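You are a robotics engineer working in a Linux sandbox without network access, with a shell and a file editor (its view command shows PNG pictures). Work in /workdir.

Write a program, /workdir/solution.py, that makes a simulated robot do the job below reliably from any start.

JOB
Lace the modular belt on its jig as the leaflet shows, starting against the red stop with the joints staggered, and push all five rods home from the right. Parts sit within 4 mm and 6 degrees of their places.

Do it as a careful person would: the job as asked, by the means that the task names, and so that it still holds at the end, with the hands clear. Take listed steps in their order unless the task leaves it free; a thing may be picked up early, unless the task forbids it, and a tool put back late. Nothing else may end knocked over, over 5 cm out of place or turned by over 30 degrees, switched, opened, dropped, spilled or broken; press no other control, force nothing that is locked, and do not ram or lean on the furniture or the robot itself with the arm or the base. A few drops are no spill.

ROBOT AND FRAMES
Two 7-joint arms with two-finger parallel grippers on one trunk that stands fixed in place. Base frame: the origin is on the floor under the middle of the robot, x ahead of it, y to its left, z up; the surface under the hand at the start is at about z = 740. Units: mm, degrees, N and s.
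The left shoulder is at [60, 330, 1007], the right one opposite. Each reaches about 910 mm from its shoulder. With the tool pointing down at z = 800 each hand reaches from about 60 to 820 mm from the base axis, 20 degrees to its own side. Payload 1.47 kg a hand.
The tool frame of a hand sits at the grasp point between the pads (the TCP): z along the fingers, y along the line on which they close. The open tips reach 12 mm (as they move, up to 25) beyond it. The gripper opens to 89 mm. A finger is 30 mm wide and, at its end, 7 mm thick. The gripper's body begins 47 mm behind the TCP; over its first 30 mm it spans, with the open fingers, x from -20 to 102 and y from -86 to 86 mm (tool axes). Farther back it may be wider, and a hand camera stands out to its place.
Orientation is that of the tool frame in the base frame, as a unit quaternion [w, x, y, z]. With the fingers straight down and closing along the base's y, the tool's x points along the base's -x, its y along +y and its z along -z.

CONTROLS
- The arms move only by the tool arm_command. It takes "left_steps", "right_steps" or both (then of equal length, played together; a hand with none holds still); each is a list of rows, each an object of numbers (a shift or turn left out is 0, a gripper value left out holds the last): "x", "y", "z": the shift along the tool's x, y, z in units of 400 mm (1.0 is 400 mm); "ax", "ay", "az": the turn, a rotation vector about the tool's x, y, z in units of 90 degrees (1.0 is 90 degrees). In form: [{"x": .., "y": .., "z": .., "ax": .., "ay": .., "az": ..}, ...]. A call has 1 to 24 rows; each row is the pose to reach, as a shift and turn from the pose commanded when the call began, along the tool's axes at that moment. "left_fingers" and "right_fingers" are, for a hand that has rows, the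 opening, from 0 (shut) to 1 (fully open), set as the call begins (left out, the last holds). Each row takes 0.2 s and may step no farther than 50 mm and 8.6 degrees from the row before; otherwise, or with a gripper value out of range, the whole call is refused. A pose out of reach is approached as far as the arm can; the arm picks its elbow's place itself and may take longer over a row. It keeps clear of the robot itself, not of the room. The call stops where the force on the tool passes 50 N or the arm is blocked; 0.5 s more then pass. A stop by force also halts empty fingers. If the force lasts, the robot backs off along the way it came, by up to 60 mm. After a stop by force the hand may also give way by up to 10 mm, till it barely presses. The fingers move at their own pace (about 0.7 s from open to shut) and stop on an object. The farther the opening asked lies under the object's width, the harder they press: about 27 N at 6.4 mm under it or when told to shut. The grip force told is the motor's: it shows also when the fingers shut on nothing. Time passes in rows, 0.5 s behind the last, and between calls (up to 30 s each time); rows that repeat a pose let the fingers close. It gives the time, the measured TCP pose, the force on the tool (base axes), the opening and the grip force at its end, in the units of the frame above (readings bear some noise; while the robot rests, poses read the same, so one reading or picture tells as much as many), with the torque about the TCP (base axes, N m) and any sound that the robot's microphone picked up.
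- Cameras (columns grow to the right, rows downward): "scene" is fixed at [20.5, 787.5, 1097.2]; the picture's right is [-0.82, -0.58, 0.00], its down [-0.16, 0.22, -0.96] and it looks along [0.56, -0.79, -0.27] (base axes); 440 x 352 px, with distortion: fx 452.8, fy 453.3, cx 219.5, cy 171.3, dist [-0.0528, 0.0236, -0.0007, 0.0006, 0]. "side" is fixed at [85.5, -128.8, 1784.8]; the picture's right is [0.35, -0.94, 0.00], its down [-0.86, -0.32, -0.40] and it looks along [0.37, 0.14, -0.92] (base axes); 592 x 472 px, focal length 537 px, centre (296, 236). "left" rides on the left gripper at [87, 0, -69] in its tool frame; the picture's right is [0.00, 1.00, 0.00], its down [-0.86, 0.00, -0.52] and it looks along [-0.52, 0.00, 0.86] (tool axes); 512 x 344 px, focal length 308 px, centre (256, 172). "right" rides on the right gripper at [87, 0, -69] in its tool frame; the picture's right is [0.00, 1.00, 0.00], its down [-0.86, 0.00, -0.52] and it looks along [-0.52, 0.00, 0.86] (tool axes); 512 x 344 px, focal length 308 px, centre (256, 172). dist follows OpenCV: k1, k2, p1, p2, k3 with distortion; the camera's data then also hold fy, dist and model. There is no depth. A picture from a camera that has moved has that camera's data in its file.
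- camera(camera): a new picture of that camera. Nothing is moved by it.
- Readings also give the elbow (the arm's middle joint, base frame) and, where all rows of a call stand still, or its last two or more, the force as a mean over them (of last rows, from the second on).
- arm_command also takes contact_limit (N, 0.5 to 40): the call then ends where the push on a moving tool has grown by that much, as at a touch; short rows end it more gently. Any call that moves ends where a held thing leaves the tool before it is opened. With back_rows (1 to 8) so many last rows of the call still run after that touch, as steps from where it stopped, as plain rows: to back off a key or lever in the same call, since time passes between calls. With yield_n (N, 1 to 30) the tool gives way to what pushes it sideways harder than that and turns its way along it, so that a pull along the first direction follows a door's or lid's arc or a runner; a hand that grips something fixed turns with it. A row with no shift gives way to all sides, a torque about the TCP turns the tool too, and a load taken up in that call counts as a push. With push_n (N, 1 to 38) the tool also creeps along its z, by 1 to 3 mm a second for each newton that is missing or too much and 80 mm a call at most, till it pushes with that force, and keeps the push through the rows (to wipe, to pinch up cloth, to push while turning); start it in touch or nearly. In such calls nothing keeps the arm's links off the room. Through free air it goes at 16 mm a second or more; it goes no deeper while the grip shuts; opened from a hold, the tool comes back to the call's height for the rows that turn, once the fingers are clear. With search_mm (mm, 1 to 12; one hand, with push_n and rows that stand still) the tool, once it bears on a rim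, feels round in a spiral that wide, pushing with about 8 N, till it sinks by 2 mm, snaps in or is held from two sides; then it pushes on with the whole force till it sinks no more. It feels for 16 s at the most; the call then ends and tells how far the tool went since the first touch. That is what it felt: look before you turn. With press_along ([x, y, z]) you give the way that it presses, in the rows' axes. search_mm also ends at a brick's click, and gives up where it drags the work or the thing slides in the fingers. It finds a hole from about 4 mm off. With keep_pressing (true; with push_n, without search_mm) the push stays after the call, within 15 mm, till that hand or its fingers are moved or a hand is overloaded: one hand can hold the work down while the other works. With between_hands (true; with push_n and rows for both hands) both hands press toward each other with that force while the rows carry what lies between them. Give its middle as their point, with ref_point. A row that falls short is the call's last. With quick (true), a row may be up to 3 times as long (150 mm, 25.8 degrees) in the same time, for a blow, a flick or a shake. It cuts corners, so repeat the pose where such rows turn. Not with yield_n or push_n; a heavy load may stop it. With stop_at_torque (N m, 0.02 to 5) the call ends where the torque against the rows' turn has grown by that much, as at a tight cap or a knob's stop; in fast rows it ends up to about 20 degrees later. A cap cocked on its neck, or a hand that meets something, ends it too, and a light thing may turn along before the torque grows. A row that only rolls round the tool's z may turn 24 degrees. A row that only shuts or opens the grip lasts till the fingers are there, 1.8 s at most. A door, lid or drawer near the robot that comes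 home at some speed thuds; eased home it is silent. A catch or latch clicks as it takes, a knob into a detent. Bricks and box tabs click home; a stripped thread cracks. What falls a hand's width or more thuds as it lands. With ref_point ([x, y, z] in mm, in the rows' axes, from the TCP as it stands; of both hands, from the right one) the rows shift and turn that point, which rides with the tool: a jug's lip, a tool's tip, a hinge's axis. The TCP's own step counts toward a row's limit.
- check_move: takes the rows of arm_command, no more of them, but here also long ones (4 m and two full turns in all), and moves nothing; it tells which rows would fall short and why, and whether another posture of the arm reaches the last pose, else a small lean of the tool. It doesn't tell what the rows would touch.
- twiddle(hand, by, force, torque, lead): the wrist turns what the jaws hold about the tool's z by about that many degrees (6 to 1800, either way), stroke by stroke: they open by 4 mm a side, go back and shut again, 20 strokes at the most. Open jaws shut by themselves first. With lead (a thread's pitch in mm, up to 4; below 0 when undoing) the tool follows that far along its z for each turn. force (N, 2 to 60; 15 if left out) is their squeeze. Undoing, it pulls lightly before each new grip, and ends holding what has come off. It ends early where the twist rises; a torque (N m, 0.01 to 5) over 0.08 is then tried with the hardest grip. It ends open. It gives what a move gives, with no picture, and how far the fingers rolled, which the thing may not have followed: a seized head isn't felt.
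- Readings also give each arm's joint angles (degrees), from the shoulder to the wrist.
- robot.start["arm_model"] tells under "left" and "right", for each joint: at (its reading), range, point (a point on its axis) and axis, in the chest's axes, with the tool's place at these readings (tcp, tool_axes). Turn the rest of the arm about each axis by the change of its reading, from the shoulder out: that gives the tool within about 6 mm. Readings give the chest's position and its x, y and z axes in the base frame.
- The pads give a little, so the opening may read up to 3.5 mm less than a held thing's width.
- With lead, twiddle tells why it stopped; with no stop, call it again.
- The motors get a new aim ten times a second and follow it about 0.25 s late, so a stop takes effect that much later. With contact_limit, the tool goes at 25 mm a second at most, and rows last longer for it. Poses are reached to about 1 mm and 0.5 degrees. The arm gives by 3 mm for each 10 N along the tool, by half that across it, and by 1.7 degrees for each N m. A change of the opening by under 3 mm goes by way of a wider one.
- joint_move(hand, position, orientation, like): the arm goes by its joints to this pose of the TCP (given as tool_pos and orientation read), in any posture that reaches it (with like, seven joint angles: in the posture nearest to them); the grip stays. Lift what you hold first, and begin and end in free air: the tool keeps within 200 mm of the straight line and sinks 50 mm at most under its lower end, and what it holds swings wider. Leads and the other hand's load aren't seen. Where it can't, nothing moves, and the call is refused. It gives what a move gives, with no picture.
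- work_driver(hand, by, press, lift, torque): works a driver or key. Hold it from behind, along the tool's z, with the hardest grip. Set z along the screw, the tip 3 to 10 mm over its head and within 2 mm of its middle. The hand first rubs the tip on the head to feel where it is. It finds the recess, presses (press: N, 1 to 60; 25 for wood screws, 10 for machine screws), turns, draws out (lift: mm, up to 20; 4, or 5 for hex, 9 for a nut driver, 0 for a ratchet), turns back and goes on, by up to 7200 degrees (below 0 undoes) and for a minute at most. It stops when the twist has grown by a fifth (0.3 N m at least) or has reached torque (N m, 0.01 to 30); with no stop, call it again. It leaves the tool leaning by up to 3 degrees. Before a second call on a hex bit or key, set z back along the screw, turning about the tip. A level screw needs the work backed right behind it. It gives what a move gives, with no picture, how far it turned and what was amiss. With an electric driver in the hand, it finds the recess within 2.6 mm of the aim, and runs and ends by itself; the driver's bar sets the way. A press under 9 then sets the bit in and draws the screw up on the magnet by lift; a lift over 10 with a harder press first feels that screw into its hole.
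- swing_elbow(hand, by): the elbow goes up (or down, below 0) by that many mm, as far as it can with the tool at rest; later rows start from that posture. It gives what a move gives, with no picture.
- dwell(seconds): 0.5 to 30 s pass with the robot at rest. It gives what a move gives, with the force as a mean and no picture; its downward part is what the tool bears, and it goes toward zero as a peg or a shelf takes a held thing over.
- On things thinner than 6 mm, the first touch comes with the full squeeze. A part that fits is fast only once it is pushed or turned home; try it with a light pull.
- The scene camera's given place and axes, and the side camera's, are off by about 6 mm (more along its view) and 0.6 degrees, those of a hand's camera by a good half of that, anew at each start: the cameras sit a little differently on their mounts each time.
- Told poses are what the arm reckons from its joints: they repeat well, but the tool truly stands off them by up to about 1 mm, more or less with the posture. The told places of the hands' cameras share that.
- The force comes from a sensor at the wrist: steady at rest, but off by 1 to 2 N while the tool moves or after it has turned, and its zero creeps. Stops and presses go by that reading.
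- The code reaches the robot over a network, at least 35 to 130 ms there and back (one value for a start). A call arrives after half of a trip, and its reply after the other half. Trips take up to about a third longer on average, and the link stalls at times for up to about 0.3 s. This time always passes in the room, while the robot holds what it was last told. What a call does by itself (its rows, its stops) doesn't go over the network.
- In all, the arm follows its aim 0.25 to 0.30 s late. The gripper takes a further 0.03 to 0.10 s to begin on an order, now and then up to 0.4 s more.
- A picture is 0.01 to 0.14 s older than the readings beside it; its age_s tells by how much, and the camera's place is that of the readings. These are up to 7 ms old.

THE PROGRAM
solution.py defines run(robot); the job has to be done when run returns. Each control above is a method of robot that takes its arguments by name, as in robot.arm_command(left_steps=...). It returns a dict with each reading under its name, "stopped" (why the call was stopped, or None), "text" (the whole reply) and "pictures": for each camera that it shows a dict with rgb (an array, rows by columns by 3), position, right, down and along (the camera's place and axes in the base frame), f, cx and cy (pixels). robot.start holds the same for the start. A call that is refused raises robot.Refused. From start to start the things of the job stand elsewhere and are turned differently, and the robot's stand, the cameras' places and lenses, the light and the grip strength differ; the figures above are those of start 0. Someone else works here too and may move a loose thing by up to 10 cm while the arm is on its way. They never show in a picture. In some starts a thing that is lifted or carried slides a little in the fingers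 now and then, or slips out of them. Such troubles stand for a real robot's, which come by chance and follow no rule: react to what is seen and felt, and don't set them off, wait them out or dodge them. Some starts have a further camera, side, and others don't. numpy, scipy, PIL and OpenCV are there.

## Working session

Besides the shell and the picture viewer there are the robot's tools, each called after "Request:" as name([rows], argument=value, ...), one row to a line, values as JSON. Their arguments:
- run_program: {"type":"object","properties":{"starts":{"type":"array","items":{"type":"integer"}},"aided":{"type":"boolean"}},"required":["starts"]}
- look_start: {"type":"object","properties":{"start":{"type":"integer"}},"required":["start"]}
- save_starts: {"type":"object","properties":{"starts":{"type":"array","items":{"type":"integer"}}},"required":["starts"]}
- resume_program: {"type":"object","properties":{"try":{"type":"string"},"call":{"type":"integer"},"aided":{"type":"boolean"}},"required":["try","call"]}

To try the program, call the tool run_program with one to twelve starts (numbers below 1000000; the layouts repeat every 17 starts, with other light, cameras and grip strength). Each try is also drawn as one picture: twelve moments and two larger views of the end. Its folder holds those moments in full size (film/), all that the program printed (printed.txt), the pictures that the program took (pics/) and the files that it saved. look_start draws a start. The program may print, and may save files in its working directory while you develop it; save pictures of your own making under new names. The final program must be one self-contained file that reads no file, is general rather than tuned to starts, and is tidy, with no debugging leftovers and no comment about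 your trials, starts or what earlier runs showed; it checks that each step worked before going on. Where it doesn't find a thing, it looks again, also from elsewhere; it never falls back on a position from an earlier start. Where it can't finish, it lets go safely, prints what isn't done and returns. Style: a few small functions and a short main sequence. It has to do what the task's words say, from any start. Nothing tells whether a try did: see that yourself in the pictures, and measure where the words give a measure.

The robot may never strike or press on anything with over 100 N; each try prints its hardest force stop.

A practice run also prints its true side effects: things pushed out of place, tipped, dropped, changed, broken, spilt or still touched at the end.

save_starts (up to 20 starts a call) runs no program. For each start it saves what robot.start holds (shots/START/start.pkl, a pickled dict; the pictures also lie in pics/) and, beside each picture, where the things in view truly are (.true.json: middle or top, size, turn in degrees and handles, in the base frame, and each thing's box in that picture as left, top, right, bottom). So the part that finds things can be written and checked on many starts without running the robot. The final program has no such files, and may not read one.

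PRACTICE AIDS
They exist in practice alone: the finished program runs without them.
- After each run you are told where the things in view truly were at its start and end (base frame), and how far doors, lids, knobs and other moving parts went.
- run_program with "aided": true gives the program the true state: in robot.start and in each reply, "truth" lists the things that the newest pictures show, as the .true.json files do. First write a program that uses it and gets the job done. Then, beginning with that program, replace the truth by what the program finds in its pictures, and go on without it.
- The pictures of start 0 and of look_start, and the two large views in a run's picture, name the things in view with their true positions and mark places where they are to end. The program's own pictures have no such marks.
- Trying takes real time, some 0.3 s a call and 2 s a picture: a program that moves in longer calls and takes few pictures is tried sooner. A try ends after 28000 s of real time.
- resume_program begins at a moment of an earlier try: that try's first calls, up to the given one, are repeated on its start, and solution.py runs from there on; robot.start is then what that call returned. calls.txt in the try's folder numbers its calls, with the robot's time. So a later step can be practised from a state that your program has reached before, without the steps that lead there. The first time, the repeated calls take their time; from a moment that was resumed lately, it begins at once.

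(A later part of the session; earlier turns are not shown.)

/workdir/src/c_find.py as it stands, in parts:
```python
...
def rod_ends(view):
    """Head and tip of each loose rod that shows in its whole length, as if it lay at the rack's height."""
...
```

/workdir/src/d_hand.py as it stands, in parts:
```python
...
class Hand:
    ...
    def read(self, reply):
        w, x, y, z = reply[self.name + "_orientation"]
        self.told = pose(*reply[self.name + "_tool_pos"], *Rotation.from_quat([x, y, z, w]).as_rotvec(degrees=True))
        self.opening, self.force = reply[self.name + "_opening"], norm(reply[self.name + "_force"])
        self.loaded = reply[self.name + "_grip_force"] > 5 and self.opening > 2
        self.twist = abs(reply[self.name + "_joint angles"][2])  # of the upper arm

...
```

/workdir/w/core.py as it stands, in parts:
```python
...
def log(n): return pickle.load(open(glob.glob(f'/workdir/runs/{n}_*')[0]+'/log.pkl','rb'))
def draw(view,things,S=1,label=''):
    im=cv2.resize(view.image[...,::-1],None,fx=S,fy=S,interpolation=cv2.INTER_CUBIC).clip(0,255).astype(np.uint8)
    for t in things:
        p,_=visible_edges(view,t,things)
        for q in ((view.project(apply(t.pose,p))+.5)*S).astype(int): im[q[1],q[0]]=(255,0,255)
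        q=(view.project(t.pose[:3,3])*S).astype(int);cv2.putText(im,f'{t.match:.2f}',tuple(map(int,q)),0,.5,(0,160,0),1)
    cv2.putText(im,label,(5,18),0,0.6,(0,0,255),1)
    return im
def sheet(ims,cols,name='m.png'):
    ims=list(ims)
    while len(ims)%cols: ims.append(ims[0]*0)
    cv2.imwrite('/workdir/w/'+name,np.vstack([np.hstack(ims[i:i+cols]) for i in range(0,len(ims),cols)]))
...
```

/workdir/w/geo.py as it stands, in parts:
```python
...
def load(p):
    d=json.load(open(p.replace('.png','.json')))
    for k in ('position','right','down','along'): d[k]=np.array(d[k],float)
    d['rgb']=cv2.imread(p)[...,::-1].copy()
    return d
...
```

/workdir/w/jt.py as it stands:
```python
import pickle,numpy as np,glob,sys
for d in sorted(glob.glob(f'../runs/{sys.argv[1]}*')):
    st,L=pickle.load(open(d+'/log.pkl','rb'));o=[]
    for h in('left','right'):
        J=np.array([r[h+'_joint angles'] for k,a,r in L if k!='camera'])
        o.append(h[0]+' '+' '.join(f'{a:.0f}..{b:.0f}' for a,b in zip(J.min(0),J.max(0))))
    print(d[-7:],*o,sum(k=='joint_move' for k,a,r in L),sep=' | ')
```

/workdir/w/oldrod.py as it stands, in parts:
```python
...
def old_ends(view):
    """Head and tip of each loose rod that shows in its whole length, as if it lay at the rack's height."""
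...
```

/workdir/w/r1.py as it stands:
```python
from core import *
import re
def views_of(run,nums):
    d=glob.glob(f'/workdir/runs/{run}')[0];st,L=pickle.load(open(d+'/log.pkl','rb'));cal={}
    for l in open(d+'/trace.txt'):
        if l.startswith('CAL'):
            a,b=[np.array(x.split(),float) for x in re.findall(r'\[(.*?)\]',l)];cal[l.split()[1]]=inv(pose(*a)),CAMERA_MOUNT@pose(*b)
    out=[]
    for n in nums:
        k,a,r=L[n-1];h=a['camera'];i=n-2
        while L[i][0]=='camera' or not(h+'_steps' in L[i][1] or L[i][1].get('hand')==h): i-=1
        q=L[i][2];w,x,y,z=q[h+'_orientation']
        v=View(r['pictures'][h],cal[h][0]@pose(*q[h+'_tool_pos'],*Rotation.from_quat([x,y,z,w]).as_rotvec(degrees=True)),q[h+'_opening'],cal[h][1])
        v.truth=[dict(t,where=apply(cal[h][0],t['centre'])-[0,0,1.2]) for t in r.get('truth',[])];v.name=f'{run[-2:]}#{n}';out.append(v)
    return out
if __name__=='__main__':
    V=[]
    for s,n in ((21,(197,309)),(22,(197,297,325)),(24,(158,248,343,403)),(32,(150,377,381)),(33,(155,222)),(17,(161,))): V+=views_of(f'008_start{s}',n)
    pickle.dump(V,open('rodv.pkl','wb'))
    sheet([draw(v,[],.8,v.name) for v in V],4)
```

Request:
run_program(starts=[11,40,41,42,43,44,46,47,48,49], aided=true)

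```text
start 11: the program ran to its end; ended at 858 s after 531 calls; force stops 0; side effects: none; picture: runs/011_start11/film.png
truly, at the start (base frame, mm): long belt module middle [664.0, 313.0, 747.0], turned -105.0 degrees; short belt module middle [385.0, -406.0, 747.0], turned -104.0 degrees; short flight module middle [359.0, 294.0, 760.0], turned -53.0 degrees; long flight module middle [642.0, 157.0, 760.0], turned -91.0 degrees; long belt module middle [562.0, 166.0, 747.0], turned -98.0 degrees; short belt module middle [359.0, -305.0, 747.0], turned -109.0 degrees; short belt module middle [366.0, -188.0, 747.0], turned -76.0 degrees; long belt module middle [464.0, 310.0, 747.0], turned -94.0 degrees; long flight module middle [546.0, 335.0, 760.0], turned -93.0 degrees; short flight module middle [367.0, 214.0, 760.0], turned -96.0 degrees; short belt module middle [359.0, 125.0, 747.0], turned -65.0 degrees; long belt module middle [455.0, 127.0, 747.0], turned -97.0 degrees; hinge rod middle [466.0, -321.0, 757.0], turned 180.0 degrees; hinge rod middle [506.0, -321.0, 757.0], turned 180.0 degrees; hinge rod middle [546.0, -321.0, 757.0], turned 180.0 degrees; hinge rod middle [586.0, -321.0, 757.0], turned 180.0 degrees
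truly, at the end (base frame, mm): long belt module middle [664.0, 313.0, 747.0], turned -105.0 degrees; short belt module middle [385.0, -406.0, 747.0], turned -104.0 degrees; short flight module middle [359.0, 294.0, 760.0], turned -53.0 degrees; long flight module middle [573.0, -43.0, 790.0], turned -90.0 degrees; long belt module middle [535.0, 5.0, 777.0], turned -90.0 degrees; short belt module middle [498.0, 29.0, 777.0], turned -90.0 degrees; short belt module middle [535.0, -67.0, 777.0], turned -89.0 degrees; long belt module middle [497.0, -43.0, 777.0], turned -90.0 degrees; long flight module middle [547.0, 334.0, 760.0], turned -94.0 degrees; short flight module middle [573.0, 29.0, 790.0], turned -90.0 degrees; short belt module middle [610.0, -67.0, 777.0], turned -90.0 degrees; long belt module middle [610.0, 5.0, 777.0], turned 90.0 degrees; hinge rod middle [466.0, -321.0, 757.0], turned 180.0 degrees; hinge rod middle [499.0, -304.0, 757.0], turned 169.0 degrees; hinge rod middle [530.0, -274.0, 757.0], turned -174.0 degrees; hinge rod middle [554.0, -23.0, 777.0], turned 0.0 degrees
Not done: the rod could not be brought to its place; 8 of 12 modules are laid, 2 of 5 rods are home.

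start 40: the program ran to its end; ended at 1340 s after 864 calls; force stops 0; side effects: none; picture: runs/011_start40/film.png
truly, at the start (base frame, mm): long belt module middle [640.0, 332.0, 747.0], turned -108.0 degrees; short belt module middle [387.0, -371.0, 747.0], turned -83.0 degrees; short flight module middle [356.0, 308.0, 760.0], turned -109.0 degrees; long flight module middle [640.0, 172.0, 760.0], turned -86.0 degrees; long belt module middle [548.0, 119.0, 747.0], turned -84.0 degrees; short belt module middle [481.0, -144.0, 747.0], turned -57.0 degrees; short belt module middle [357.0, -211.0, 747.0], turned -93.0 degrees; long belt module middle [464.0, 278.0, 747.0], turned -88.0 degrees; long flight module middle [547.0, 289.0, 760.0], turned -101.0 degrees; short flight module middle [361.0, 224.0, 760.0], turned -86.0 degrees; short belt module middle [366.0, 139.0, 747.0], turned -82.0 degrees; long belt module middle [468.0, 137.0, 747.0], turned -83.0 degrees; hinge rod middle [466.0, -321.0, 757.0], turned 180.0 degrees; hinge rod middle [506.0, -321.0, 757.0], turned 180.0 degrees; hinge rod middle [546.0, -321.0, 757.0], turned 180.0 degrees; hinge rod middle [586.0, -321.0, 757.0], turned 180.0 degrees
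truly, at the end (base frame, mm): long belt module middle [498.0, -43.0, 777.0], turned -90.0 degrees; short belt module middle [422.0, 29.0, 777.0], turned -90.0 degrees; short flight module middle [460.0, -67.0, 790.0], turned -90.0 degrees; long flight module middle [573.0, -43.0, 790.0], turned -90.0 degrees; long belt module middle [610.0, 5.0, 777.0], turned -90.0 degrees; short belt module middle [535.0, -67.0, 777.0], turned -90.0 degrees; short belt module middle [497.0, 29.0, 777.0], turned -90.0 degrees; long belt module middle [535.0, 5.0, 777.0], turned -90.0 degrees; long flight module middle [460.0, 5.0, 790.0], turned -90.0 degrees; short flight module middle [573.0, 29.0, 790.0], turned -90.0 degrees; short belt module middle [610.0, -67.0, 777.0], turned -90.0 degrees; long belt module middle [421.0, -43.0, 777.0], turned -90.0 degrees; hinge rod middle [479.0, -23.0, 777.0], turned 180.0 degrees; hinge rod middle [511.0, -243.0, 755.0], turned -41.0 degrees; hinge rod middle [591.0, -23.0, 777.0], turned -180.0 degrees; hinge rod middle [554.0, -23.0, 777.0], turned -180.0 degrees
Not done: no rod is to be seen; 12 of 12 modules are laid, 4 of 5 rods are home.

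start 41: the program ran to its end; ended at 513 s after 336 calls; force stops 0; side effects: none; picture: runs/011_start41/film.png
truly, at the start (base frame, mm): long belt module middle [666.0, 248.0, 747.0], turned -99.0 degrees; short belt module middle [394.0, -385.0, 747.0], turned -100.0 degrees; short flight module middle [455.0, 224.0, 760.0], turned -85.0 degrees; long flight module middle [648.0, 117.0, 760.0], turned -52.0 degrees; long belt module middle [544.0, 161.0, 747.0], turned -91.0 degrees; short belt module middle [370.0, -284.0, 747.0], turned -81.0 degrees; short belt module middle [491.0, -191.0, 747.0], turned -115.0 degrees; long belt module middle [461.0, 322.0, 747.0], turned -81.0 degrees; long flight module middle [547.0, 284.0, 760.0], turned -85.0 degrees; short flight module middle [360.0, 240.0, 760.0], turned -108.0 degrees; short belt module middle [370.0, 131.0, 747.0], turned -76.0 degrees; long belt module middle [458.0, 110.0, 747.0], turned -103.0 degrees; hinge rod middle [466.0, -321.0, 757.0], turned 180.0 degrees; hinge rod middle [506.0, -321.0, 757.0], turned 180.0 degrees; hinge rod middle [546.0, -321.0, 757.0], turned 180.0 degrees; hinge rod middle [586.0, -321.0, 757.0], turned 180.0 degrees
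truly, at the end (base frame, mm): long belt module middle [666.0, 248.0, 747.0], turned -99.0 degrees; short belt module middle [394.0, -385.0, 747.0], turned -100.0 degrees; short flight module middle [573.0, 29.0, 790.0], turned -90.0 degrees; long flight module middle [573.0, -44.0, 790.0], turned -90.0 degrees; long belt module middle [543.0, 162.0, 747.0], turned -92.0 degrees; short belt module middle [370.0, -284.0, 747.0], turned -81.0 degrees; short belt module middle [491.0, -191.0, 747.0], turned -115.0 degrees; long belt module middle [461.0, 322.0, 747.0], turned -81.0 degrees; long flight module middle [547.0, 284.0, 760.0], turned -85.0 degrees; short flight module middle [360.0, 240.0, 760.0], turned -108.0 degrees; short belt module middle [610.0, -67.0, 777.0], turned -90.0 degrees; long belt module middle [610.0, 5.0, 777.0], turned -90.0 degrees; hinge rod middle [466.0, -321.0, 757.0], turned 180.0 degrees; hinge rod middle [506.0, -321.0, 757.0], turned 180.0 degrees; hinge rod middle [546.0, -321.0, 757.0], turned 180.0 degrees; hinge rod middle [586.0, -321.0, 757.0], turned 180.0 degrees
Not done: no rod is to be seen; 4 of 12 modules are laid, 0 of 5 rods are home.

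start 42: the program ran to its end; ended at 1244 s after 736 calls; force stops 0; side effects: none; picture: runs/011_start42/film.png
truly, at the start (base frame, mm): long belt module middle [630.0, 325.0, 747.0], turned -109.0 degrees; short belt module middle [411.0, -414.0, 747.0], turned -78.0 degrees; short flight module middle [357.0, 328.0, 760.0], turned -63.0 degrees; long flight module middle [619.0, 168.0, 760.0], turned -90.0 degrees; long belt module middle [546.0, 117.0, 747.0], turned -83.0 degrees; short belt module middle [390.0, -305.0, 747.0], turned -88.0 degrees; short belt module middle [395.0, -220.0, 747.0], turned -113.0 degrees; long belt module middle [470.0, 287.0, 747.0], turned -89.0 degrees; long flight module middle [541.0, 283.0, 760.0], turned -93.0 degrees; short flight module middle [352.0, 224.0, 760.0], turned -94.0 degrees; short belt module middle [369.0, 118.0, 747.0], turned -103.0 degrees; long belt module middle [456.0, 148.0, 747.0], turned -86.0 degrees; hinge rod middle [466.0, -321.0, 757.0], turned 180.0 degrees; hinge rod middle [506.0, -321.0, 757.0], turned 180.0 degrees; hinge rod middle [546.0, -321.0, 757.0], turned 180.0 degrees; hinge rod middle [586.0, -321.0, 757.0], turned 180.0 degrees
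truly, at the end (base frame, mm): long belt module middle [630.0, 325.0, 747.0], turned -109.0 degrees; short belt module middle [403.0, -49.0, 777.0], turned -89.0 degrees; short flight module middle [459.0, -67.0, 790.0], turned -90.0 degrees; long flight module middle [573.0, -43.0, 790.0], turned -90.0 degrees; long belt module middle [610.0, 5.0, 777.0], turned -90.0 degrees; short belt module middle [497.0, 29.0, 777.0], turned -90.0 degrees; short belt module middle [535.0, -67.0, 777.0], turned -90.0 degrees; long belt module middle [497.0, -43.0, 777.0], turned -90.0 degrees; long flight module middle [459.0, 5.0, 790.0], turned -90.0 degrees; short flight module middle [573.0, 29.0, 790.0], turned -90.0 degrees; short belt module middle [610.0, -67.0, 777.0], turned -90.0 degrees; long belt module middle [535.0, 5.0, 777.0], turned -90.0 degrees; hinge rod middle [478.0, -23.0, 777.0], turned -180.0 degrees; hinge rod middle [516.0, -23.0, 777.0], turned 180.0 degrees; hinge rod middle [554.0, -23.0, 777.0], turned -180.0 degrees; hinge rod middle [592.0, -23.0, 777.0], turned -180.0 degrees
Not done: no short belt is to be seen; 10 of 12 modules are laid, 4 of 5 rods are home.

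start 43: the program ran to its end; ended at 1078 s after 683 calls; force stops 0; side effects: none; picture: runs/011_start43/film.png
truly, at the start (base frame, mm): long belt module middle [661.0, 296.0, 747.0], turned -64.0 degrees; short belt module middle [355.0, -387.0, 747.0], turned -85.0 degrees; short flight module middle [381.0, 325.0, 760.0], turned -85.0 degrees; long flight module middle [638.0, 135.0, 760.0], turned -90.0 degrees; long belt module middle [547.0, 139.0, 747.0], turned -74.0 degrees; short belt module middle [495.0, -157.0, 747.0], turned -113.0 degrees; short belt module middle [386.0, -234.0, 747.0], turned -77.0 degrees; long belt module middle [452.0, 279.0, 747.0], turned -91.0 degrees; long flight module middle [547.0, 310.0, 760.0], turned -103.0 degrees; short flight module middle [351.0, 244.0, 760.0], turned -87.0 degrees; short belt module middle [382.0, 138.0, 747.0], turned -88.0 degrees; long belt module middle [460.0, 156.0, 747.0], turned -83.0 degrees; hinge rod middle [466.0, -321.0, 757.0], turned 180.0 degrees; hinge rod middle [506.0, -321.0, 757.0], turned 180.0 degrees; hinge rod middle [546.0, -321.0, 757.0], turned 180.0 degrees; hinge rod middle [586.0, -321.0, 757.0], turned 180.0 degrees
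truly, at the end (base frame, mm): long belt module middle [422.0, -43.0, 777.0], turned -89.0 degrees; short belt module middle [422.0, 29.0, 777.0], turned -90.0 degrees; short flight module middle [460.0, -67.0, 790.0], turned -90.0 degrees; long flight module middle [573.0, -43.0, 790.0], turned -90.0 degrees; long belt module middle [610.0, 5.0, 777.0], turned -90.0 degrees; short belt module middle [535.0, -67.0, 777.0], turned -90.0 degrees; short belt module middle [497.0, 29.0, 777.0], turned -90.0 degrees; long belt module middle [498.0, -43.0, 777.0], turned -90.0 degrees; long flight module middle [460.0, 5.0, 790.0], turned -90.0 degrees; short flight module middle [572.0, 29.0, 790.0], turned -90.0 degrees; short belt module middle [610.0, -67.0, 777.0], turned -90.0 degrees; long belt module middle [535.0, 5.0, 777.0], turned -90.0 degrees; hinge rod middle [479.0, -23.0, 777.0], turned -180.0 degrees; hinge rod middle [516.0, -23.0, 777.0], turned 0.0 degrees; hinge rod middle [554.0, -23.0, 777.0], turned -180.0 degrees; hinge rod middle [591.0, -23.0, 777.0], turned -180.0 degrees

start 44: the program ran to its end; ended at 1324 s after 929 calls; force stops 0; side effects: none; picture: runs/011_start44/film.png
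truly, at the start (base frame, mm): long belt module middle [659.0, 280.0, 747.0], turned -83.0 degrees; short belt module middle [382.0, -379.0, 747.0], turned -97.0 degrees; short flight module middle [377.0, 333.0, 760.0], turned -73.0 degrees; long flight module middle [634.0, 151.0, 760.0], turned -96.0 degrees; long belt module middle [544.0, 145.0, 747.0], turned -83.0 degrees; short belt module middle [478.0, -180.0, 747.0], turned -78.0 degrees; short belt module middle [393.0, -218.0, 747.0], turned -91.0 degrees; long belt module middle [461.0, 330.0, 747.0], turned -98.0 degrees; long flight module middle [547.0, 290.0, 760.0], turned -88.0 degrees; short flight module middle [356.0, 248.0, 760.0], turned -63.0 degrees; short belt module middle [361.0, 152.0, 747.0], turned -91.0 degrees; long belt module middle [457.0, 138.0, 747.0], turned -91.0 degrees; hinge rod middle [466.0, -321.0, 757.0], turned 180.0 degrees; hinge rod middle [506.0, -321.0, 757.0], turned 180.0 degrees; hinge rod middle [546.0, -321.0, 757.0], turned 180.0 degrees; hinge rod middle [586.0, -321.0, 757.0], turned 180.0 degrees
truly, at the end (base frame, mm): long belt module middle [421.0, -43.0, 777.0], turned -89.0 degrees; short belt module middle [421.0, 29.0, 777.0], turned -90.0 degrees; short flight module middle [459.0, -67.0, 790.0], turned -90.0 degrees; long flight module middle [573.0, -43.0, 790.0], turned -90.0 degrees; long belt module middle [610.0, 4.0, 777.0], turned -90.0 degrees; short belt module middle [535.0, -67.0, 777.0], turned -90.0 degrees; short belt module middle [497.0, 29.0, 777.0], turned -90.0 degrees; long belt module middle [498.0, -43.0, 777.0], turned -90.0 degrees; long flight module middle [459.0, 5.0, 790.0], turned -90.0 degrees; short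 flight module middle [572.0, 29.0, 790.0], turned -90.0 degrees; short belt module middle [610.0, -68.0, 777.0], turned -90.0 degrees; long belt module middle [535.0, 5.0, 777.0], turned -90.0 degrees; hinge rod middle [478.0, -23.0, 777.0], turned -180.0 degrees; hinge rod middle [516.0, -23.0, 777.0], turned 0.0 degrees; hinge rod middle [554.0, -23.0, 777.0], turned -180.0 degrees; hinge rod middle [591.0, -24.0, 777.0], turned -180.0 degrees

start 46: the program ran to its end; ended at 1115 s after 684 calls; force stops 0; side effects: none; picture: runs/011_start46/film.png
truly, at the start (base frame, mm): long belt module middle [712.0, 300.0, 747.0], turned -90.0 degrees; short belt module middle [390.0, -358.0, 747.0], turned -69.0 degrees; short flight module middle [373.0, 328.0, 760.0], turned -89.0 degrees; long flight module middle [636.0, 160.0, 760.0], turned -90.0 degrees; long belt module middle [553.0, 139.0, 747.0], turned -94.0 degrees; short belt module middle [378.0, -274.0, 747.0], turned -68.0 degrees; short belt module middle [439.0, -191.0, 747.0], turned -117.0 degrees; long belt module middle [449.0, 298.0, 747.0], turned -90.0 degrees; long flight module middle [550.0, 313.0, 760.0], turned -66.0 degrees; short flight module middle [355.0, 230.0, 760.0], turned -81.0 degrees; short belt module middle [390.0, 145.0, 747.0], turned -129.0 degrees; long belt module middle [476.0, 175.0, 747.0], turned -82.0 degrees; hinge rod middle [466.0, -321.0, 757.0], turned 180.0 degrees; hinge rod middle [506.0, -321.0, 757.0], turned 180.0 degrees; hinge rod middle [546.0, -321.0, 757.0], turned 180.0 degrees; hinge rod middle [586.0, -321.0, 757.0], turned 180.0 degrees
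truly, at the end (base frame, mm): long belt module middle [421.0, -43.0, 777.0], turned -90.0 degrees; short belt module middle [422.0, 29.0, 777.0], turned -90.0 degrees; short flight module middle [459.0, -67.0, 789.0], turned -90.0 degrees; long flight module middle [573.0, -43.0, 790.0], turned -90.0 degrees; long belt module middle [610.0, 5.0, 777.0], turned -90.0 degrees; short belt module middle [498.0, 29.0, 777.0], turned -90.0 degrees; short belt module middle [535.0, -67.0, 777.0], turned -90.0 degrees; long belt module middle [498.0, -43.0, 777.0], turned -90.0 degrees; long flight module middle [459.0, 5.0, 790.0], turned -90.0 degrees; short flight module middle [573.0, 29.0, 790.0], turned 90.0 degrees; short belt module middle [610.0, -67.0, 777.0], turned -90.0 degrees; long belt module middle [535.0, 5.0, 777.0], turned -90.0 degrees; hinge rod middle [479.0, -23.0, 777.0], turned -180.0 degrees; hinge rod middle [517.0, -23.0, 777.0], turned 0.0 degrees; hinge rod middle [440.0, -23.0, 777.0], turned 0.0 degrees

start 47: the program ran to its end; ended at 1085 s after 692 calls; force stops 0; side effects: none; picture: runs/011_start47/film.png
truly, at the start (base frame, mm): long belt module middle [641.0, 267.0, 747.0], turned -70.0 degrees; short belt module middle [402.0, -360.0, 747.0], turned -89.0 degrees; short flight module middle [364.0, 346.0, 760.0], turned -107.0 degrees; long flight module middle [643.0, 143.0, 760.0], turned -61.0 degrees; long belt module middle [556.0, 117.0, 747.0], turned -89.0 degrees; short belt module middle [472.0, -193.0, 747.0], turned -106.0 degrees; short belt module middle [345.0, -185.0, 747.0], turned -89.0 degrees; long belt module middle [457.0, 278.0, 747.0], turned -98.0 degrees; long flight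 module middle [552.0, 338.0, 760.0], turned -97.0 degrees; short flight module middle [359.0, 253.0, 760.0], turned -82.0 degrees; short belt module middle [377.0, 106.0, 747.0], turned -83.0 degrees; long belt module middle [463.0, 112.0, 747.0], turned -81.0 degrees; hinge rod middle [466.0, -321.0, 757.0], turned 180.0 degrees; hinge rod middle [506.0, -321.0, 757.0], turned 180.0 degrees; hinge rod middle [546.0, -321.0, 757.0], turned 180.0 degrees; hinge rod middle [586.0, -321.0, 757.0], turned 180.0 degrees
truly, at the end (base frame, mm): long belt module middle [422.0, -43.0, 777.0], turned -89.0 degrees; short belt module middle [422.0, 29.0, 777.0], turned -90.0 degrees; short flight module middle [460.0, -67.0, 790.0], turned -90.0 degrees; long flight module middle [573.0, -43.0, 790.0], turned -90.0 degrees; long belt module middle [610.0, 5.0, 777.0], turned -90.0 degrees; short belt module middle [535.0, -67.0, 777.0], turned 90.0 degrees; short belt module middle [497.0, 29.0, 777.0], turned -90.0 degrees; long belt module middle [498.0, -43.0, 777.0], turned -90.0 degrees; long flight module middle [459.0, 5.0, 790.0], turned -90.0 degrees; short flight module middle [573.0, 29.0, 790.0], turned -90.0 degrees; short belt module middle [610.0, -67.0, 777.0], turned -90.0 degrees; long belt module middle [535.0, 5.0, 777.0], turned -90.0 degrees; hinge rod middle [479.0, -23.0, 777.0], turned 180.0 degrees; hinge rod middle [516.0, -23.0, 777.0], turned 180.0 degrees; hinge rod middle [554.0, -23.0, 777.0], turned 180.0 degrees; hinge rod middle [591.0, -23.0, 777.0], turned 180.0 degrees

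start 48: the program ran to its end; ended at 1494 s after 938 calls; force stops 0; side effects: none; picture: runs/011_start48/film.png
truly, at the start (base frame, mm): long belt module middle [645.0, 248.0, 747.0], turned -103.0 degrees; short belt module middle [401.0, -387.0, 747.0], turned -76.0 degrees; short flight module middle [354.0, 294.0, 760.0], turned -82.0 degrees; long flight module middle [673.0, 93.0, 760.0], turned -72.0 degrees; long belt module middle [566.0, 97.0, 747.0], turned -84.0 degrees; short belt module middle [361.0, -303.0, 747.0], turned -77.0 degrees; short belt module middle [497.0, -182.0, 747.0], turned -57.0 degrees; long belt module middle [458.0, 316.0, 747.0], turned -101.0 degrees; long flight module middle [553.0, 325.0, 760.0], turned -82.0 degrees; short flight module middle [344.0, 200.0, 760.0], turned -88.0 degrees; short belt module middle [362.0, 129.0, 747.0], turned -87.0 degrees; long belt module middle [465.0, 162.0, 747.0], turned -69.0 degrees; hinge rod middle [466.0, -321.0, 757.0], turned 180.0 degrees; hinge rod middle [506.0, -321.0, 757.0], turned 180.0 degrees; hinge rod middle [546.0, -321.0, 757.0], turned 180.0 degrees; hinge rod middle [586.0, -321.0, 757.0], turned 180.0 degrees
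truly, at the end (base frame, mm): long belt module middle [498.0, -43.0, 777.0], turned -90.0 degrees; short belt module middle [422.0, 29.0, 777.0], turned -90.0 degrees; short flight module middle [460.0, -67.0, 790.0], turned -89.0 degrees; long flight module middle [573.0, -43.0, 790.0], turned -90.0 degrees; long belt module middle [610.0, 5.0, 777.0], turned -90.0 degrees; short belt module middle [498.0, 29.0, 777.0], turned -90.0 degrees; short belt module middle [535.0, -67.0, 777.0], turned -90.0 degrees; long belt module middle [421.0, -43.0, 777.0], turned -92.0 degrees; long flight module middle [460.0, 5.0, 790.0], turned -90.0 degrees; short flight module middle [573.0, 29.0, 790.0], turned -90.0 degrees; short belt module middle [610.0, -67.0, 777.0], turned -90.0 degrees; long belt module middle [535.0, 5.0, 777.0], turned -90.0 degrees; hinge rod middle [479.0, -23.0, 777.0], turned -180.0 degrees; hinge rod middle [517.0, -23.0, 777.0], turned 180.0 degrees; hinge rod middle [554.0, -23.0, 777.0], turned 180.0 degrees; hinge rod middle [592.0, -23.0, 777.0], turned 180.0 degrees
Not done: the rod could not be brought to its place; 12 of 12 modules are laid, 4 of 5 rods are home.

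start 49: the program ran to its end; ended at 1094 s after 595 calls; force stops 0; side effects: none; picture: runs/011_start49/film.png
truly, at the start (base frame, mm): long belt module middle [706.0, 288.0, 747.0], turned -58.0 degrees; short belt module middle [397.0, -366.0, 747.0], turned -59.0 degrees; short flight module middle [389.0, 310.0, 760.0], turned -72.0 degrees; long flight module middle [631.0, 168.0, 760.0], turned -91.0 degrees; long belt module middle [548.0, 116.0, 747.0], turned -101.0 degrees; short belt module middle [387.0, -268.0, 747.0], turned -100.0 degrees; short belt module middle [428.0, -173.0, 747.0], turned -70.0 degrees; long belt module middle [470.0, 304.0, 747.0], turned -86.0 degrees; long flight module middle [555.0, 300.0, 760.0], turned -92.0 degrees; short flight module middle [354.0, 234.0, 760.0], turned -72.0 degrees; short belt module middle [454.0, 211.0, 747.0], turned -86.0 degrees; long belt module middle [465.0, 119.0, 747.0], turned -92.0 degrees; hinge rod middle [466.0, -321.0, 757.0], turned 180.0 degrees; hinge rod middle [506.0, -321.0, 757.0], turned 180.0 degrees; hinge rod middle [546.0, -321.0, 757.0], turned 180.0 degrees; hinge rod middle [586.0, -321.0, 757.0], turned 180.0 degrees
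truly, at the end (base frame, mm): long belt module middle [497.0, -43.0, 777.0], turned -90.0 degrees; short belt module middle [422.0, 29.0, 777.0], turned -90.0 degrees; short flight module middle [459.0, -67.0, 790.0], turned -90.0 degrees; long flight module middle [573.0, -43.0, 790.0], turned -90.0 degrees; long belt module middle [565.0, 52.0, 747.0], turned -107.0 degrees; short belt module middle [497.0, 29.0, 777.0], turned -90.0 degrees; short belt module middle [535.0, -67.0, 777.0], turned -90.0 degrees; long belt module middle [535.0, 5.0, 777.0], turned -90.0 degrees; long flight module middle [459.0, 5.0, 790.0], turned -90.0 degrees; short flight module middle [573.0, 29.0, 790.0], turned -90.0 degrees; short belt module middle [610.0, -67.0, 777.0], turned -90.0 degrees; long belt module middle [610.0, 5.0, 777.0], turned -90.0 degrees; hinge rod middle [478.0, -23.0, 777.0], turned 180.0 degrees; hinge rod middle [516.0, -23.0, 777.0], turned 0.0 degrees; hinge rod middle [554.0, -23.0, 777.0], turned -180.0 degrees; hinge rod middle [591.0, -23.0, 777.0], turned -180.0 degrees
Not done: no long belt is to be seen; 11 of 12 modules are laid, 4 of 5 rods are home.
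```

```bash
cd /workdir/w; python3 seq.py 011 | sed 's/ nocarry//g' | grep -v -E "^  [a-z0-9-]+: A[0-9]+#[0-9]+ seek[12]#[0-9]+ L[^ ]* A1#[0-9t]+ ok$" | cut -c1-420; python3 jt.py 011
```

```text
== 011_start11 Not done: the rod could not be brought to its place; 8 of 12 modules are laid, 2 of 5 rods are home.
  lb: A2#16 seek1#30 L[-74,186,-22]t0 L[-127,128,13]t90 A1#32t90 TIP A1#48 ok
  r: A2#189 seek9#217 L[-71,-273,-11]t88 nothrea A1#225 ok
  r: A1#320 seek2#334 L[-116,-254,-11]t97 L[-69,-270,-12]t88 nothrea A1#336 nopick A1#343 nopick A1#350 ok
  lb: A1#393 nopick A2#400 seek1#412 L[-192,-20,8]t0 A1#414 ok
  r: A1#441 seek1#453 L[-139,-284,-12]t90 L[-108,-254,-12]t97 nothrea A1#455 nopick A1#462 nopick A1#469 nopick A1#476 nopick A1#483 nopick A1#490 nopick A1#497 nopick A1#504 nopick A1#511 nopick A1#518 nopick A1#525 nopick
== 011_start40 Not done: no rod is to be seen; 12 of 12 modules are laid, 4 of 5 rods are home.
  lb: A2#34 nopick A2#53 seek1#65 L[-78,55,15]t10 A1#73t10 ok
  sf: A1#152 seek1#164 L[-160,114,15]t38 A1#172t38 TIP A1#198 ok
  lf: A1#227 !slip seek1#238 L[-1,191,-11]t0 A1#246 ok
  r: A2#276 seek1#288 nothrea A1#290 ok
  r: A1#490 seek1#502 L[-127,-224,-14]t80 nothrea A1#504 ok
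== 011_start41 Not done: no rod is to be seen; 4 of 12 modules are laid, 0 of 5 rods are home.
== 011_start42 Not done: no short belt is to be seen; 10 of 12 modules are laid, 4 of 5 rods are home.
  r: A1#366 seek2#380 L[-127,-251,-9]t90 nothrea A1#382 ok
  r: A1#455 seek2#469 L[-164,-216,-15]t81 nothrea A1#477 ok
  sb: A1#500 seek4#518 L[-252,-112,-5]t90 A8#588t90 TIP
== 011_start43 
  lb: A1#254 !slip seek1#263 L[-174,176,-22]t0 A1#271 ok
  r: A1#405 seek2#419 L[-126,-222,-14]t80 nothrea A1#421 ok
  r: A1#653 seek1#665 nothrea A1#667 ok
== 011_start44 
  sf: A2#105 nopick A2#124 ok
  r: A2#220 seek2#234 L[-46,-201,-15]t82 nothrea A1#243 ok
  r: A1#483 seek7#507 L[-131,-244,-12]t90 nothrea A1#516 nopick A1#530 ok
  r: A1#664 seek1#675 L[-172,-301,-12]t90 nothrea A1#690 ok
  r: A1#834 seek1#846 nothrea A1#861 nopick A1#881 nopick A1#901 ok
== 011_start46 
  sf: A1#77 seek1#89 L[-203,139,-8]t0 A1#91 nopick A1#98 TIP A1#119 nopick A2#126 ok
  r: A2#203 seek7#227 L[-50,-218,-17]t82 nothrea A2#243 ok
  r: A1#349 seek1#361 L[-133,-290,-12]t90 nothrea A1#369 ok
  sb: A1#574 !slip seek2#586 L[-253,-137,-22]t0 A1#594 ok
  r: A1#654 seek1#665 nothrea A1#667 ok
== 011_start47 
  lb: A1#230 !slip seek1#240 L[-185,141,-21]t0 A1#248 ok
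  sb: A1#278 seek1#290 L[-193,-121,-23]t0 A1#298 nopick A1#311 !slip seek1#321 L[-175,-175,-23]t0 TIP A1#329 ok
== 011_start48 Not done: the rod could not be brought to its place; 12 of 12 modules are laid, 4 of 5 rods are home.
  lf: A1#177 seek1#191 L[-116,44,27]t8 A1#199t8 !slip seek1#210 L[-116,47,28]t9 A1#218t9 !slip seek1#229 L[-116,47,28]t9 A1#237t9 !slip seek1#248 L[-117,46,28]t9 A1#256t9 ok
  sb: A1#666 seek1#678 L[-253,-218,-22]t0 A1#686 !slip seek1#696 L[-265,-144,-22]t0 A1#704 ok
  r: A1#776 seek1#788 nothrea A1#796 nopick A1#809 nopick A1#822 nopick A1#835 nopick A1#848 nopick A1#861 nopick A1#874 nopick A1#887 nopick A1#900 nopick A1#913 nopick A1#926 nopick
== 011_start49 Not done: no long belt is to be seen; 11 of 12 modules are laid, 4 of 5 rods are home.
  lb: A2#16 nopick A2#23 seek1#35 L[-94,55,16]t10 A1#37t10 ok
  r: A1#371 seek2#385 L[-126,-217,-15]t81 nothrea A1#387 ok
  r: A1#457 seek2#471 L[-164,-215,-16]t81 nothrea A1#473 ok
start11 | l -66..59 -28..61 -34..86 72..158 -43..38 19..67 -142..92 | r -4..76 -38..33 -44..22 93..163 -26..14 21..85 -139..42 | 0
start40 | l 11..78 -43..49 -54..9 73..164 -36..72 21..72 -137..110 | r 6..80 -36..33 -46..16 78..159 -25..15 22..86 -139..51 | 0
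start41 | l 17..62 -30..50 -36..3 73..150 -20..18 24..72 -98..33 | r 14..66 -38..31 -50..6 78..146 -31..20 57..88 -138..20 | 0
start42 | l 6..70 -33..50 -45..15 72..164 -26..26 21..67 -110..49 | r 6..95 -44..38 -56..14 90..158 -35..9 22..96 -170..153 | 0
start43 | l 14..76 -34..50 -46..6 73..163 -27..26 21..67 -106..51 | r 3..94 -45..33 -57..15 93..164 -36..13 21..91 -134..53 | 0
start44 | l 4..74 -33..48 -45..17 72..162 -26..19 21..67 -106..46 | r -171..-67 -39..46 90..169 93..159 -40..31 22..76 -148..40 | 0
start46 | l 11..88 -51..50 -59..8 72..161 -44..39 22..75 -138..108 | r 4..94 -43..33 -56..9 93..159 -34..7 22..91 -134..51 | 0
start47 | l 7..77 -38..52 -61..9 70..166 -32..46 21..67 -112..50 | r 7..79 -36..34 -44..15 93..160 -25..13 21..90 -149..96 | 0
start48 | l 13..89 -42..50 -54..9 64..164 -35..26 21..70 -115..47 | r -11..74 -42..33 -42..14 93..163 -27..16 21..89 -139..50 | 0
start49 | l 1..68 -32..50 -42..17 72..162 -24..56 21..72 -118..48 | r -0..104 -48..32 -69..18 79..157 -43..9 22..85 -132..52 | 0
```

```bash
cd /workdir/w && cat > r3.py <<'E'
from r1 import *
exec(open('oldrod.py').read())
def nums(s,pat='approach camera right'): return [int(n) for n in re.findall(r'#(\d+) '+pat,open(f'/workdir/runs/011_start{s}/trace.txt').read())]
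V=[]
V+=views_of('011_start41',nums(41)[1:2])
V+=views_of('011_start11',[455,458])
V+=views_of('011_start40',nums(40)[-8:-6])
V+=views_of('011_start48',[796]+[n for n in nums(48,'pick camera') if n>796][:1])
V+=views_of('011_start42',[n for n in nums(42,'approach camera') if n>588][:1])
n=nums(49,'approach camera left')[-8:]
V+=views_of('011_start49',[n[0],n[1],n[5]])
V+=views_of('011_start48',[199])
for v in V[:7]: print(v.name,len(list(old_ends(v))),[e[:,:2].round().ravel() for e in rod_ends(v)])
sheet([draw(v,[],.75,v.name) for v in V],4)
pickle.dump(V,open('v.pkl','wb'))
E
python3 r3.py; grep -A9 "#455 " ../runs/011_start11/trace.txt | cut -c1-200;  grep -A9 "#796 " ../runs/011_start48/trace.txt | cut -c1-200
```

```text
41#250 0 []
11#455 2 [array([-114., -326., -100., -182.]), array([-172., -381., -172., -227.])]
11#458 1 [array([-112., -326., -103., -181.])]
40#750 1 [array([-126., -269., -128., -136.])]
40#758 0 []
48#796 1 [array([ -75., -328.,  -64., -184.])]
48#799 1 [array([ -72., -327.,  -68., -183.])]
  #455 approach camera right
    rods ['rod [-114.1  -324.39  -13.      0.      0.     -5.69] m0.00', 'rod [-172.25 -369.56  -13.      0.      0.     -0.04] m0.00']
    found []
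APPROACH right rod [-114.1  -324.39  -13.      0.      0.     -5.69] m0.00
  #456 pick 742.6 r [529.8, -276.3, 855.7] F [0.0, -0.3, -0.2] o 16.0
  #457 pick 745.4 r [530.0, -276.0, 807.3] F [-0.2, 0.5, 0.6] o 16.0
  #458 pick camera right
  #459 take 748.2 r [530.7, -276.7, 782.3] F [-1.0, -0.3, 1.0] o 15.6 stopped in row 10 (right hand): the force on the tool changed by as much as was asked; the commanded pose now 
  #460 take 749.4 r [530.5, -276.3, 807.5] F [-0.3, -0.2, -0.5] o 16.0
PICK False rod [-111.87 -321.7   -20.05    6.8    -0.21   -3.81] m0.94
  #796 approach camera right
    rods ['rod [ -74.54 -326.56  -13.      0.      0.     -4.03] m0.00']
    found []
APPROACH right rod [ -74.54 -326.56  -13.      0.      0.     -4.03] m0.00
  #797 pick 1312.0 r [567.9, -278.4, 854.4] F [-0.1, 0.3, -0.1] o 16.0
  #798 pick 1314.9 r [568.1, -278.6, 806.4] F [0.1, 0.0, 0.0] o 16.0
  #799 pick camera right
  #800 take 1317.6 r [567.9, -278.6, 782.0] F [-0.6, -0.2, 0.7] o 16.0 stopped in row 9 (right hand): the force on the tool changed by as much as was asked; the commanded pose now l
  #801 take 1318.9 r [568.2, -277.9, 806.4] F [0.3, -0.1, 0.4] o 16.0
PICK False rod [ -72.36 -323.74  -19.81    6.46   -0.1    -2.03] m0.87
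```

View /workdir/w/m.png

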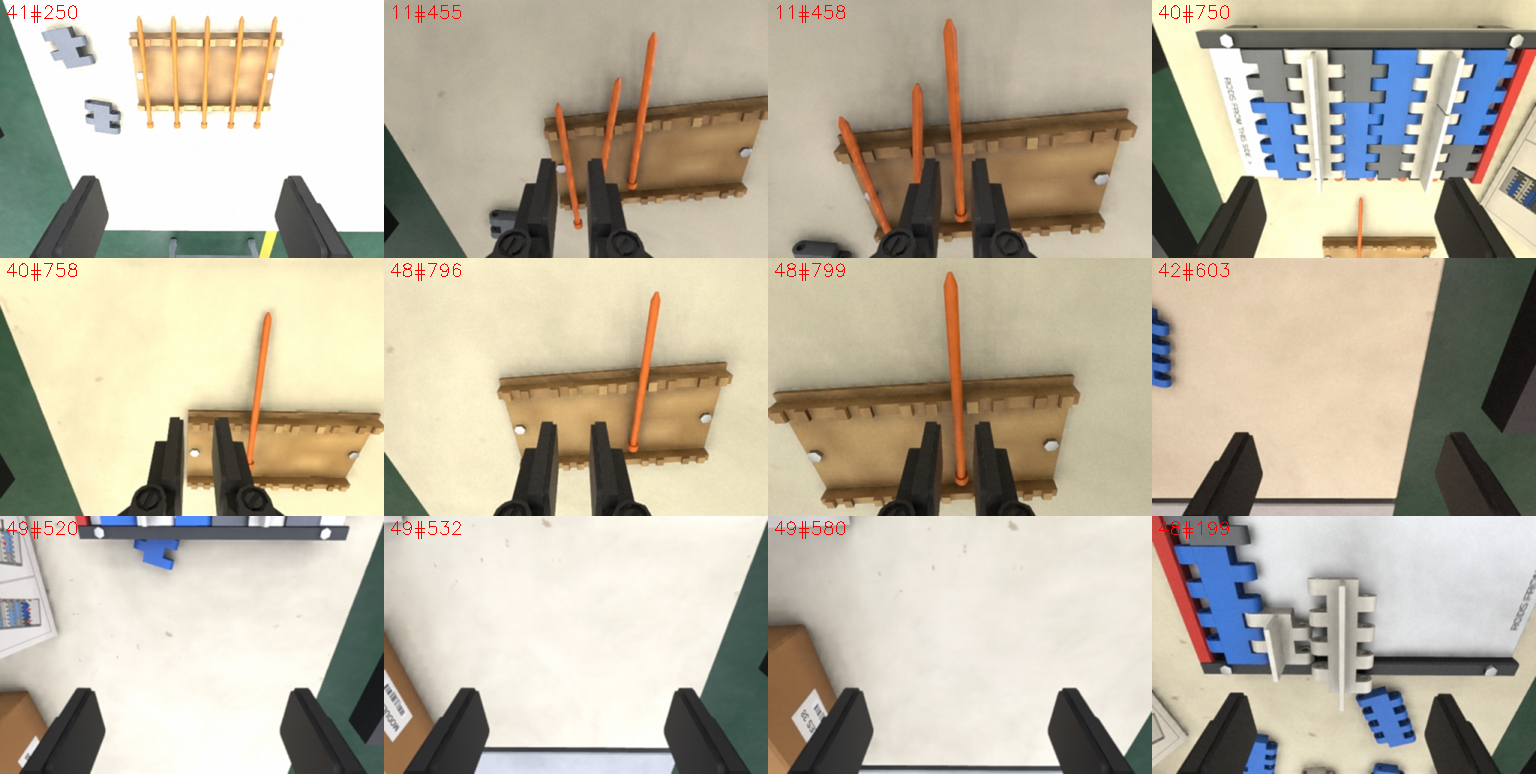

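Request:
save_starts(starts=[41,100,101,102,103,104,105,106,107,108,109,110,111,112,113,114,115,116,117,118])

```text
shots/41: start.pkl, pics/000_scene.true.json, pics/000_right.true.json, pics/000_left.true.json, pics/000_side.true.json
shots/100: start.pkl, pics/000_scene.true.json, pics/000_right.true.json, pics/000_left.true.json, pics/000_side.true.json
shots/101: start.pkl, pics/000_scene.true.json, pics/000_right.true.json, pics/000_left.true.json, pics/000_side.true.json
shots/102: start.pkl, pics/000_scene.true.json, pics/000_right.true.json, pics/000_left.true.json, pics/000_side.true.json
shots/103: start.pkl, pics/000_scene.true.json, pics/000_right.true.json, pics/000_left.true.json, pics/000_side.true.json
shots/104: start.pkl, pics/000_scene.true.json, pics/000_right.true.json, pics/000_left.true.json, pics/000_side.true.json
shots/105: start.pkl, pics/000_scene.true.json, pics/000_right.true.json, pics/000_left.true.json, pics/000_side.true.json
shots/106: start.pkl, pics/000_scene.true.json, pics/000_right.true.json, pics/000_left.true.json, pics/000_side.true.json
shots/107: start.pkl, pics/000_scene.true.json, pics/000_right.true.json, pics/000_left.true.json, pics/000_side.true.json
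shots/108: start.pkl, pics/000_scene.true.json, pics/000_right.true.json, pics/000_left.true.json, pics/000_side.true.json
shots/109: start.pkl, pics/000_scene.true.json, pics/000_right.true.json, pics/000_left.true.json, pics/000_side.true.json
shots/110: start.pkl, pics/000_scene.true.json, pics/000_right.true.json, pics/000_left.true.json, pics/000_side.true.json
shots/111: start.pkl, pics/000_scene.true.json, pics/000_right.true.json, pics/000_left.true.json, pics/000_side.true.json
shots/112: start.pkl, pics/000_scene.true.json, pics/000_right.true.json, pics/000_left.true.json, pics/000_side.true.json
shots/113: start.pkl, pics/000_scene.true.json, pics/000_right.true.json, pics/000_left.true.json, pics/000_side.true.json
shots/114: start.pkl, pics/000_scene.true.json, pics/000_right.true.json, pics/000_left.true.json, pics/000_side.true.json
shots/115: start.pkl, pics/000_scene.true.json, pics/000_right.true.json, pics/000_left.true.json, pics/000_side.true.json
shots/116: start.pkl, pics/000_scene.true.json, pics/000_right.true.json, pics/000_left.true.json, pics/000_side.true.json
shots/117: start.pkl, pics/000_scene.true.json, pics/000_right.true.json, pics/000_left.true.json, pics/000_side.true.json
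shots/118: start.pkl, pics/000_scene.true.json, pics/000_right.true.json, pics/000_left.true.json, pics/000_side.true.json
```

Request:
save_starts(starts=[119,120,121,122,123,124,125,126,127,128,129,130,131,132,133,134,135,136,137,138])

```text
shots/119: start.pkl, pics/000_scene.true.json, pics/000_right.true.json, pics/000_left.true.json, pics/000_side.true.json
shots/120: start.pkl, pics/000_scene.true.json, pics/000_right.true.json, pics/000_left.true.json, pics/000_side.true.json
shots/121: start.pkl, pics/000_scene.true.json, pics/000_right.true.json, pics/000_left.true.json, pics/000_side.true.json
shots/122: start.pkl, pics/000_scene.true.json, pics/000_right.true.json, pics/000_left.true.json, pics/000_side.true.json
shots/123: start.pkl, pics/000_scene.true.json, pics/000_right.true.json, pics/000_left.true.json, pics/000_side.true.json
shots/124: start.pkl, pics/000_scene.true.json, pics/000_right.true.json, pics/000_left.true.json, pics/000_side.true.json
shots/125: start.pkl, pics/000_scene.true.json, pics/000_right.true.json, pics/000_left.true.json, pics/000_side.true.json
shots/126: start.pkl, pics/000_scene.true.json, pics/000_right.true.json, pics/000_left.true.json, pics/000_side.true.json
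shots/127: start.pkl, pics/000_scene.true.json, pics/000_right.true.json, pics/000_left.true.json, pics/000_side.true.json
shots/128: start.pkl, pics/000_scene.true.json, pics/000_right.true.json, pics/000_left.true.json, pics/000_side.true.json
shots/129: start.pkl, pics/000_scene.true.json, pics/000_right.true.json, pics/000_left.true.json, pics/000_side.true.json
shots/130: start.pkl, pics/000_scene.true.json, pics/000_right.true.json, pics/000_left.true.json, pics/000_side.true.json
shots/131: start.pkl, pics/000_scene.true.json, pics/000_right.true.json, pics/000_left.true.json, pics/000_side.true.json
shots/132: start.pkl, pics/000_scene.true.json, pics/000_right.true.json, pics/000_left.true.json, pics/000_side.true.json
shots/133: start.pkl, pics/000_scene.true.json, pics/000_right.true.json, pics/000_left.true.json, pics/000_side.true.json
shots/134: start.pkl, pics/000_scene.true.json, pics/000_right.true.json, pics/000_left.true.json, pics/000_side.true.json
shots/135: start.pkl, pics/000_scene.true.json, pics/000_right.true.json, pics/000_left.true.json, pics/000_side.true.json
shots/136: start.pkl, pics/000_scene.true.json, pics/000_right.true.json, pics/000_left.true.json, pics/000_side.true.json
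shots/137: start.pkl, pics/000_scene.true.json, pics/000_right.true.json, pics/000_left.true.json, pics/000_side.true.json
shots/138: start.pkl, pics/000_scene.true.json, pics/000_right.true.json, pics/000_left.true.json, pics/000_side.true.json
```

```bash
cd /workdir/w && cat > e1.py <<'E'
from core import *
P=[]
for f in glob.glob('/workdir/shots/*/start.pkl'):
    st=pickle.load(open(f,'rb'))
    for h in('left','right'): P.append((f.split('/')[-2]+h[0],np.asarray(st['pictures'][h]['rgb'])))
seen={n for n,_ in P}
for f in glob.glob('/workdir/runs/0*/log.pkl'):
    n=f.split('start')[-1].split('/')[0]
    if n+'l' in seen: continue
    seen.add(n+'l');st=pickle.load(open(f,'rb'))[0]
    for h in('left','right'): P.append((n+h[0],np.asarray(st['pictures'][h]['rgb'])))
key=lambda im: np.percentile(im.mean(2),80)+100*np.mean(im.min(2)>250)
P.sort(key=lambda p:key(p[1]))
print(len(P),[int(key(p[1])) for p in P[::4]],[(p[0],int(key(p[1]))) for p in P[-10:]])
ims=[]
for n,im in P[:4]+P[-8:]:
    im=cv2.resize(im[...,::-1],None,fx=.75,fy=.75,interpolation=cv2.INTER_AREA);cv2.putText(im,n,(5,18),0,.6,(0,0,255));ims.append(im)
sheet(ims,4)
st,L=pickle.load(open('/workdir/runs/011_start41/log.pkl','rb'))
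for h in('left','right'): print(h,int(key(np.asarray(st['pictures'][h]['rgb']))),[int(key(np.asarray(r['pictures'][h]['rgb']))) for k,a,r in L if k=='camera' and a['camera']==h])
E
python3 e1.py
```

```text
166 [121, 166, 182, 185, 187, 190, 192, 194, 194, 196, 197, 199, 200, 201, 202, 203, 204, 206, 206, 207, 208, 209, 211, 212, 213, 213, 214, 215, 216, 217, 219, 221, 222, 225, 227, 229, 233, 235, 241, 244, 252, 260] [('131r', 244), ('40r', 249), ('129l', 251), ('49l', 252), ('46r', 252), ('43l', 252), ('32r', 254), ('38l', 258), ('32l', 260), ('41r', 321)]
left 224 [222, 225, 211, 217, 192, 206, 202, 199, 223, 220, 197, 179, 191, 188, 216, 197, 195, 202, 215, 202, 202, 191, 210, 190, 191, 197, 201, 223, 224, 195, 195, 189, 194, 222, 213, 194, 198, 209, 202, 181, 216, 226, 231, 207, 208, 205, 233, 209]
right 321 [308, 324, 320, 312, 312, 327, 308, 324, 299, 313]
```

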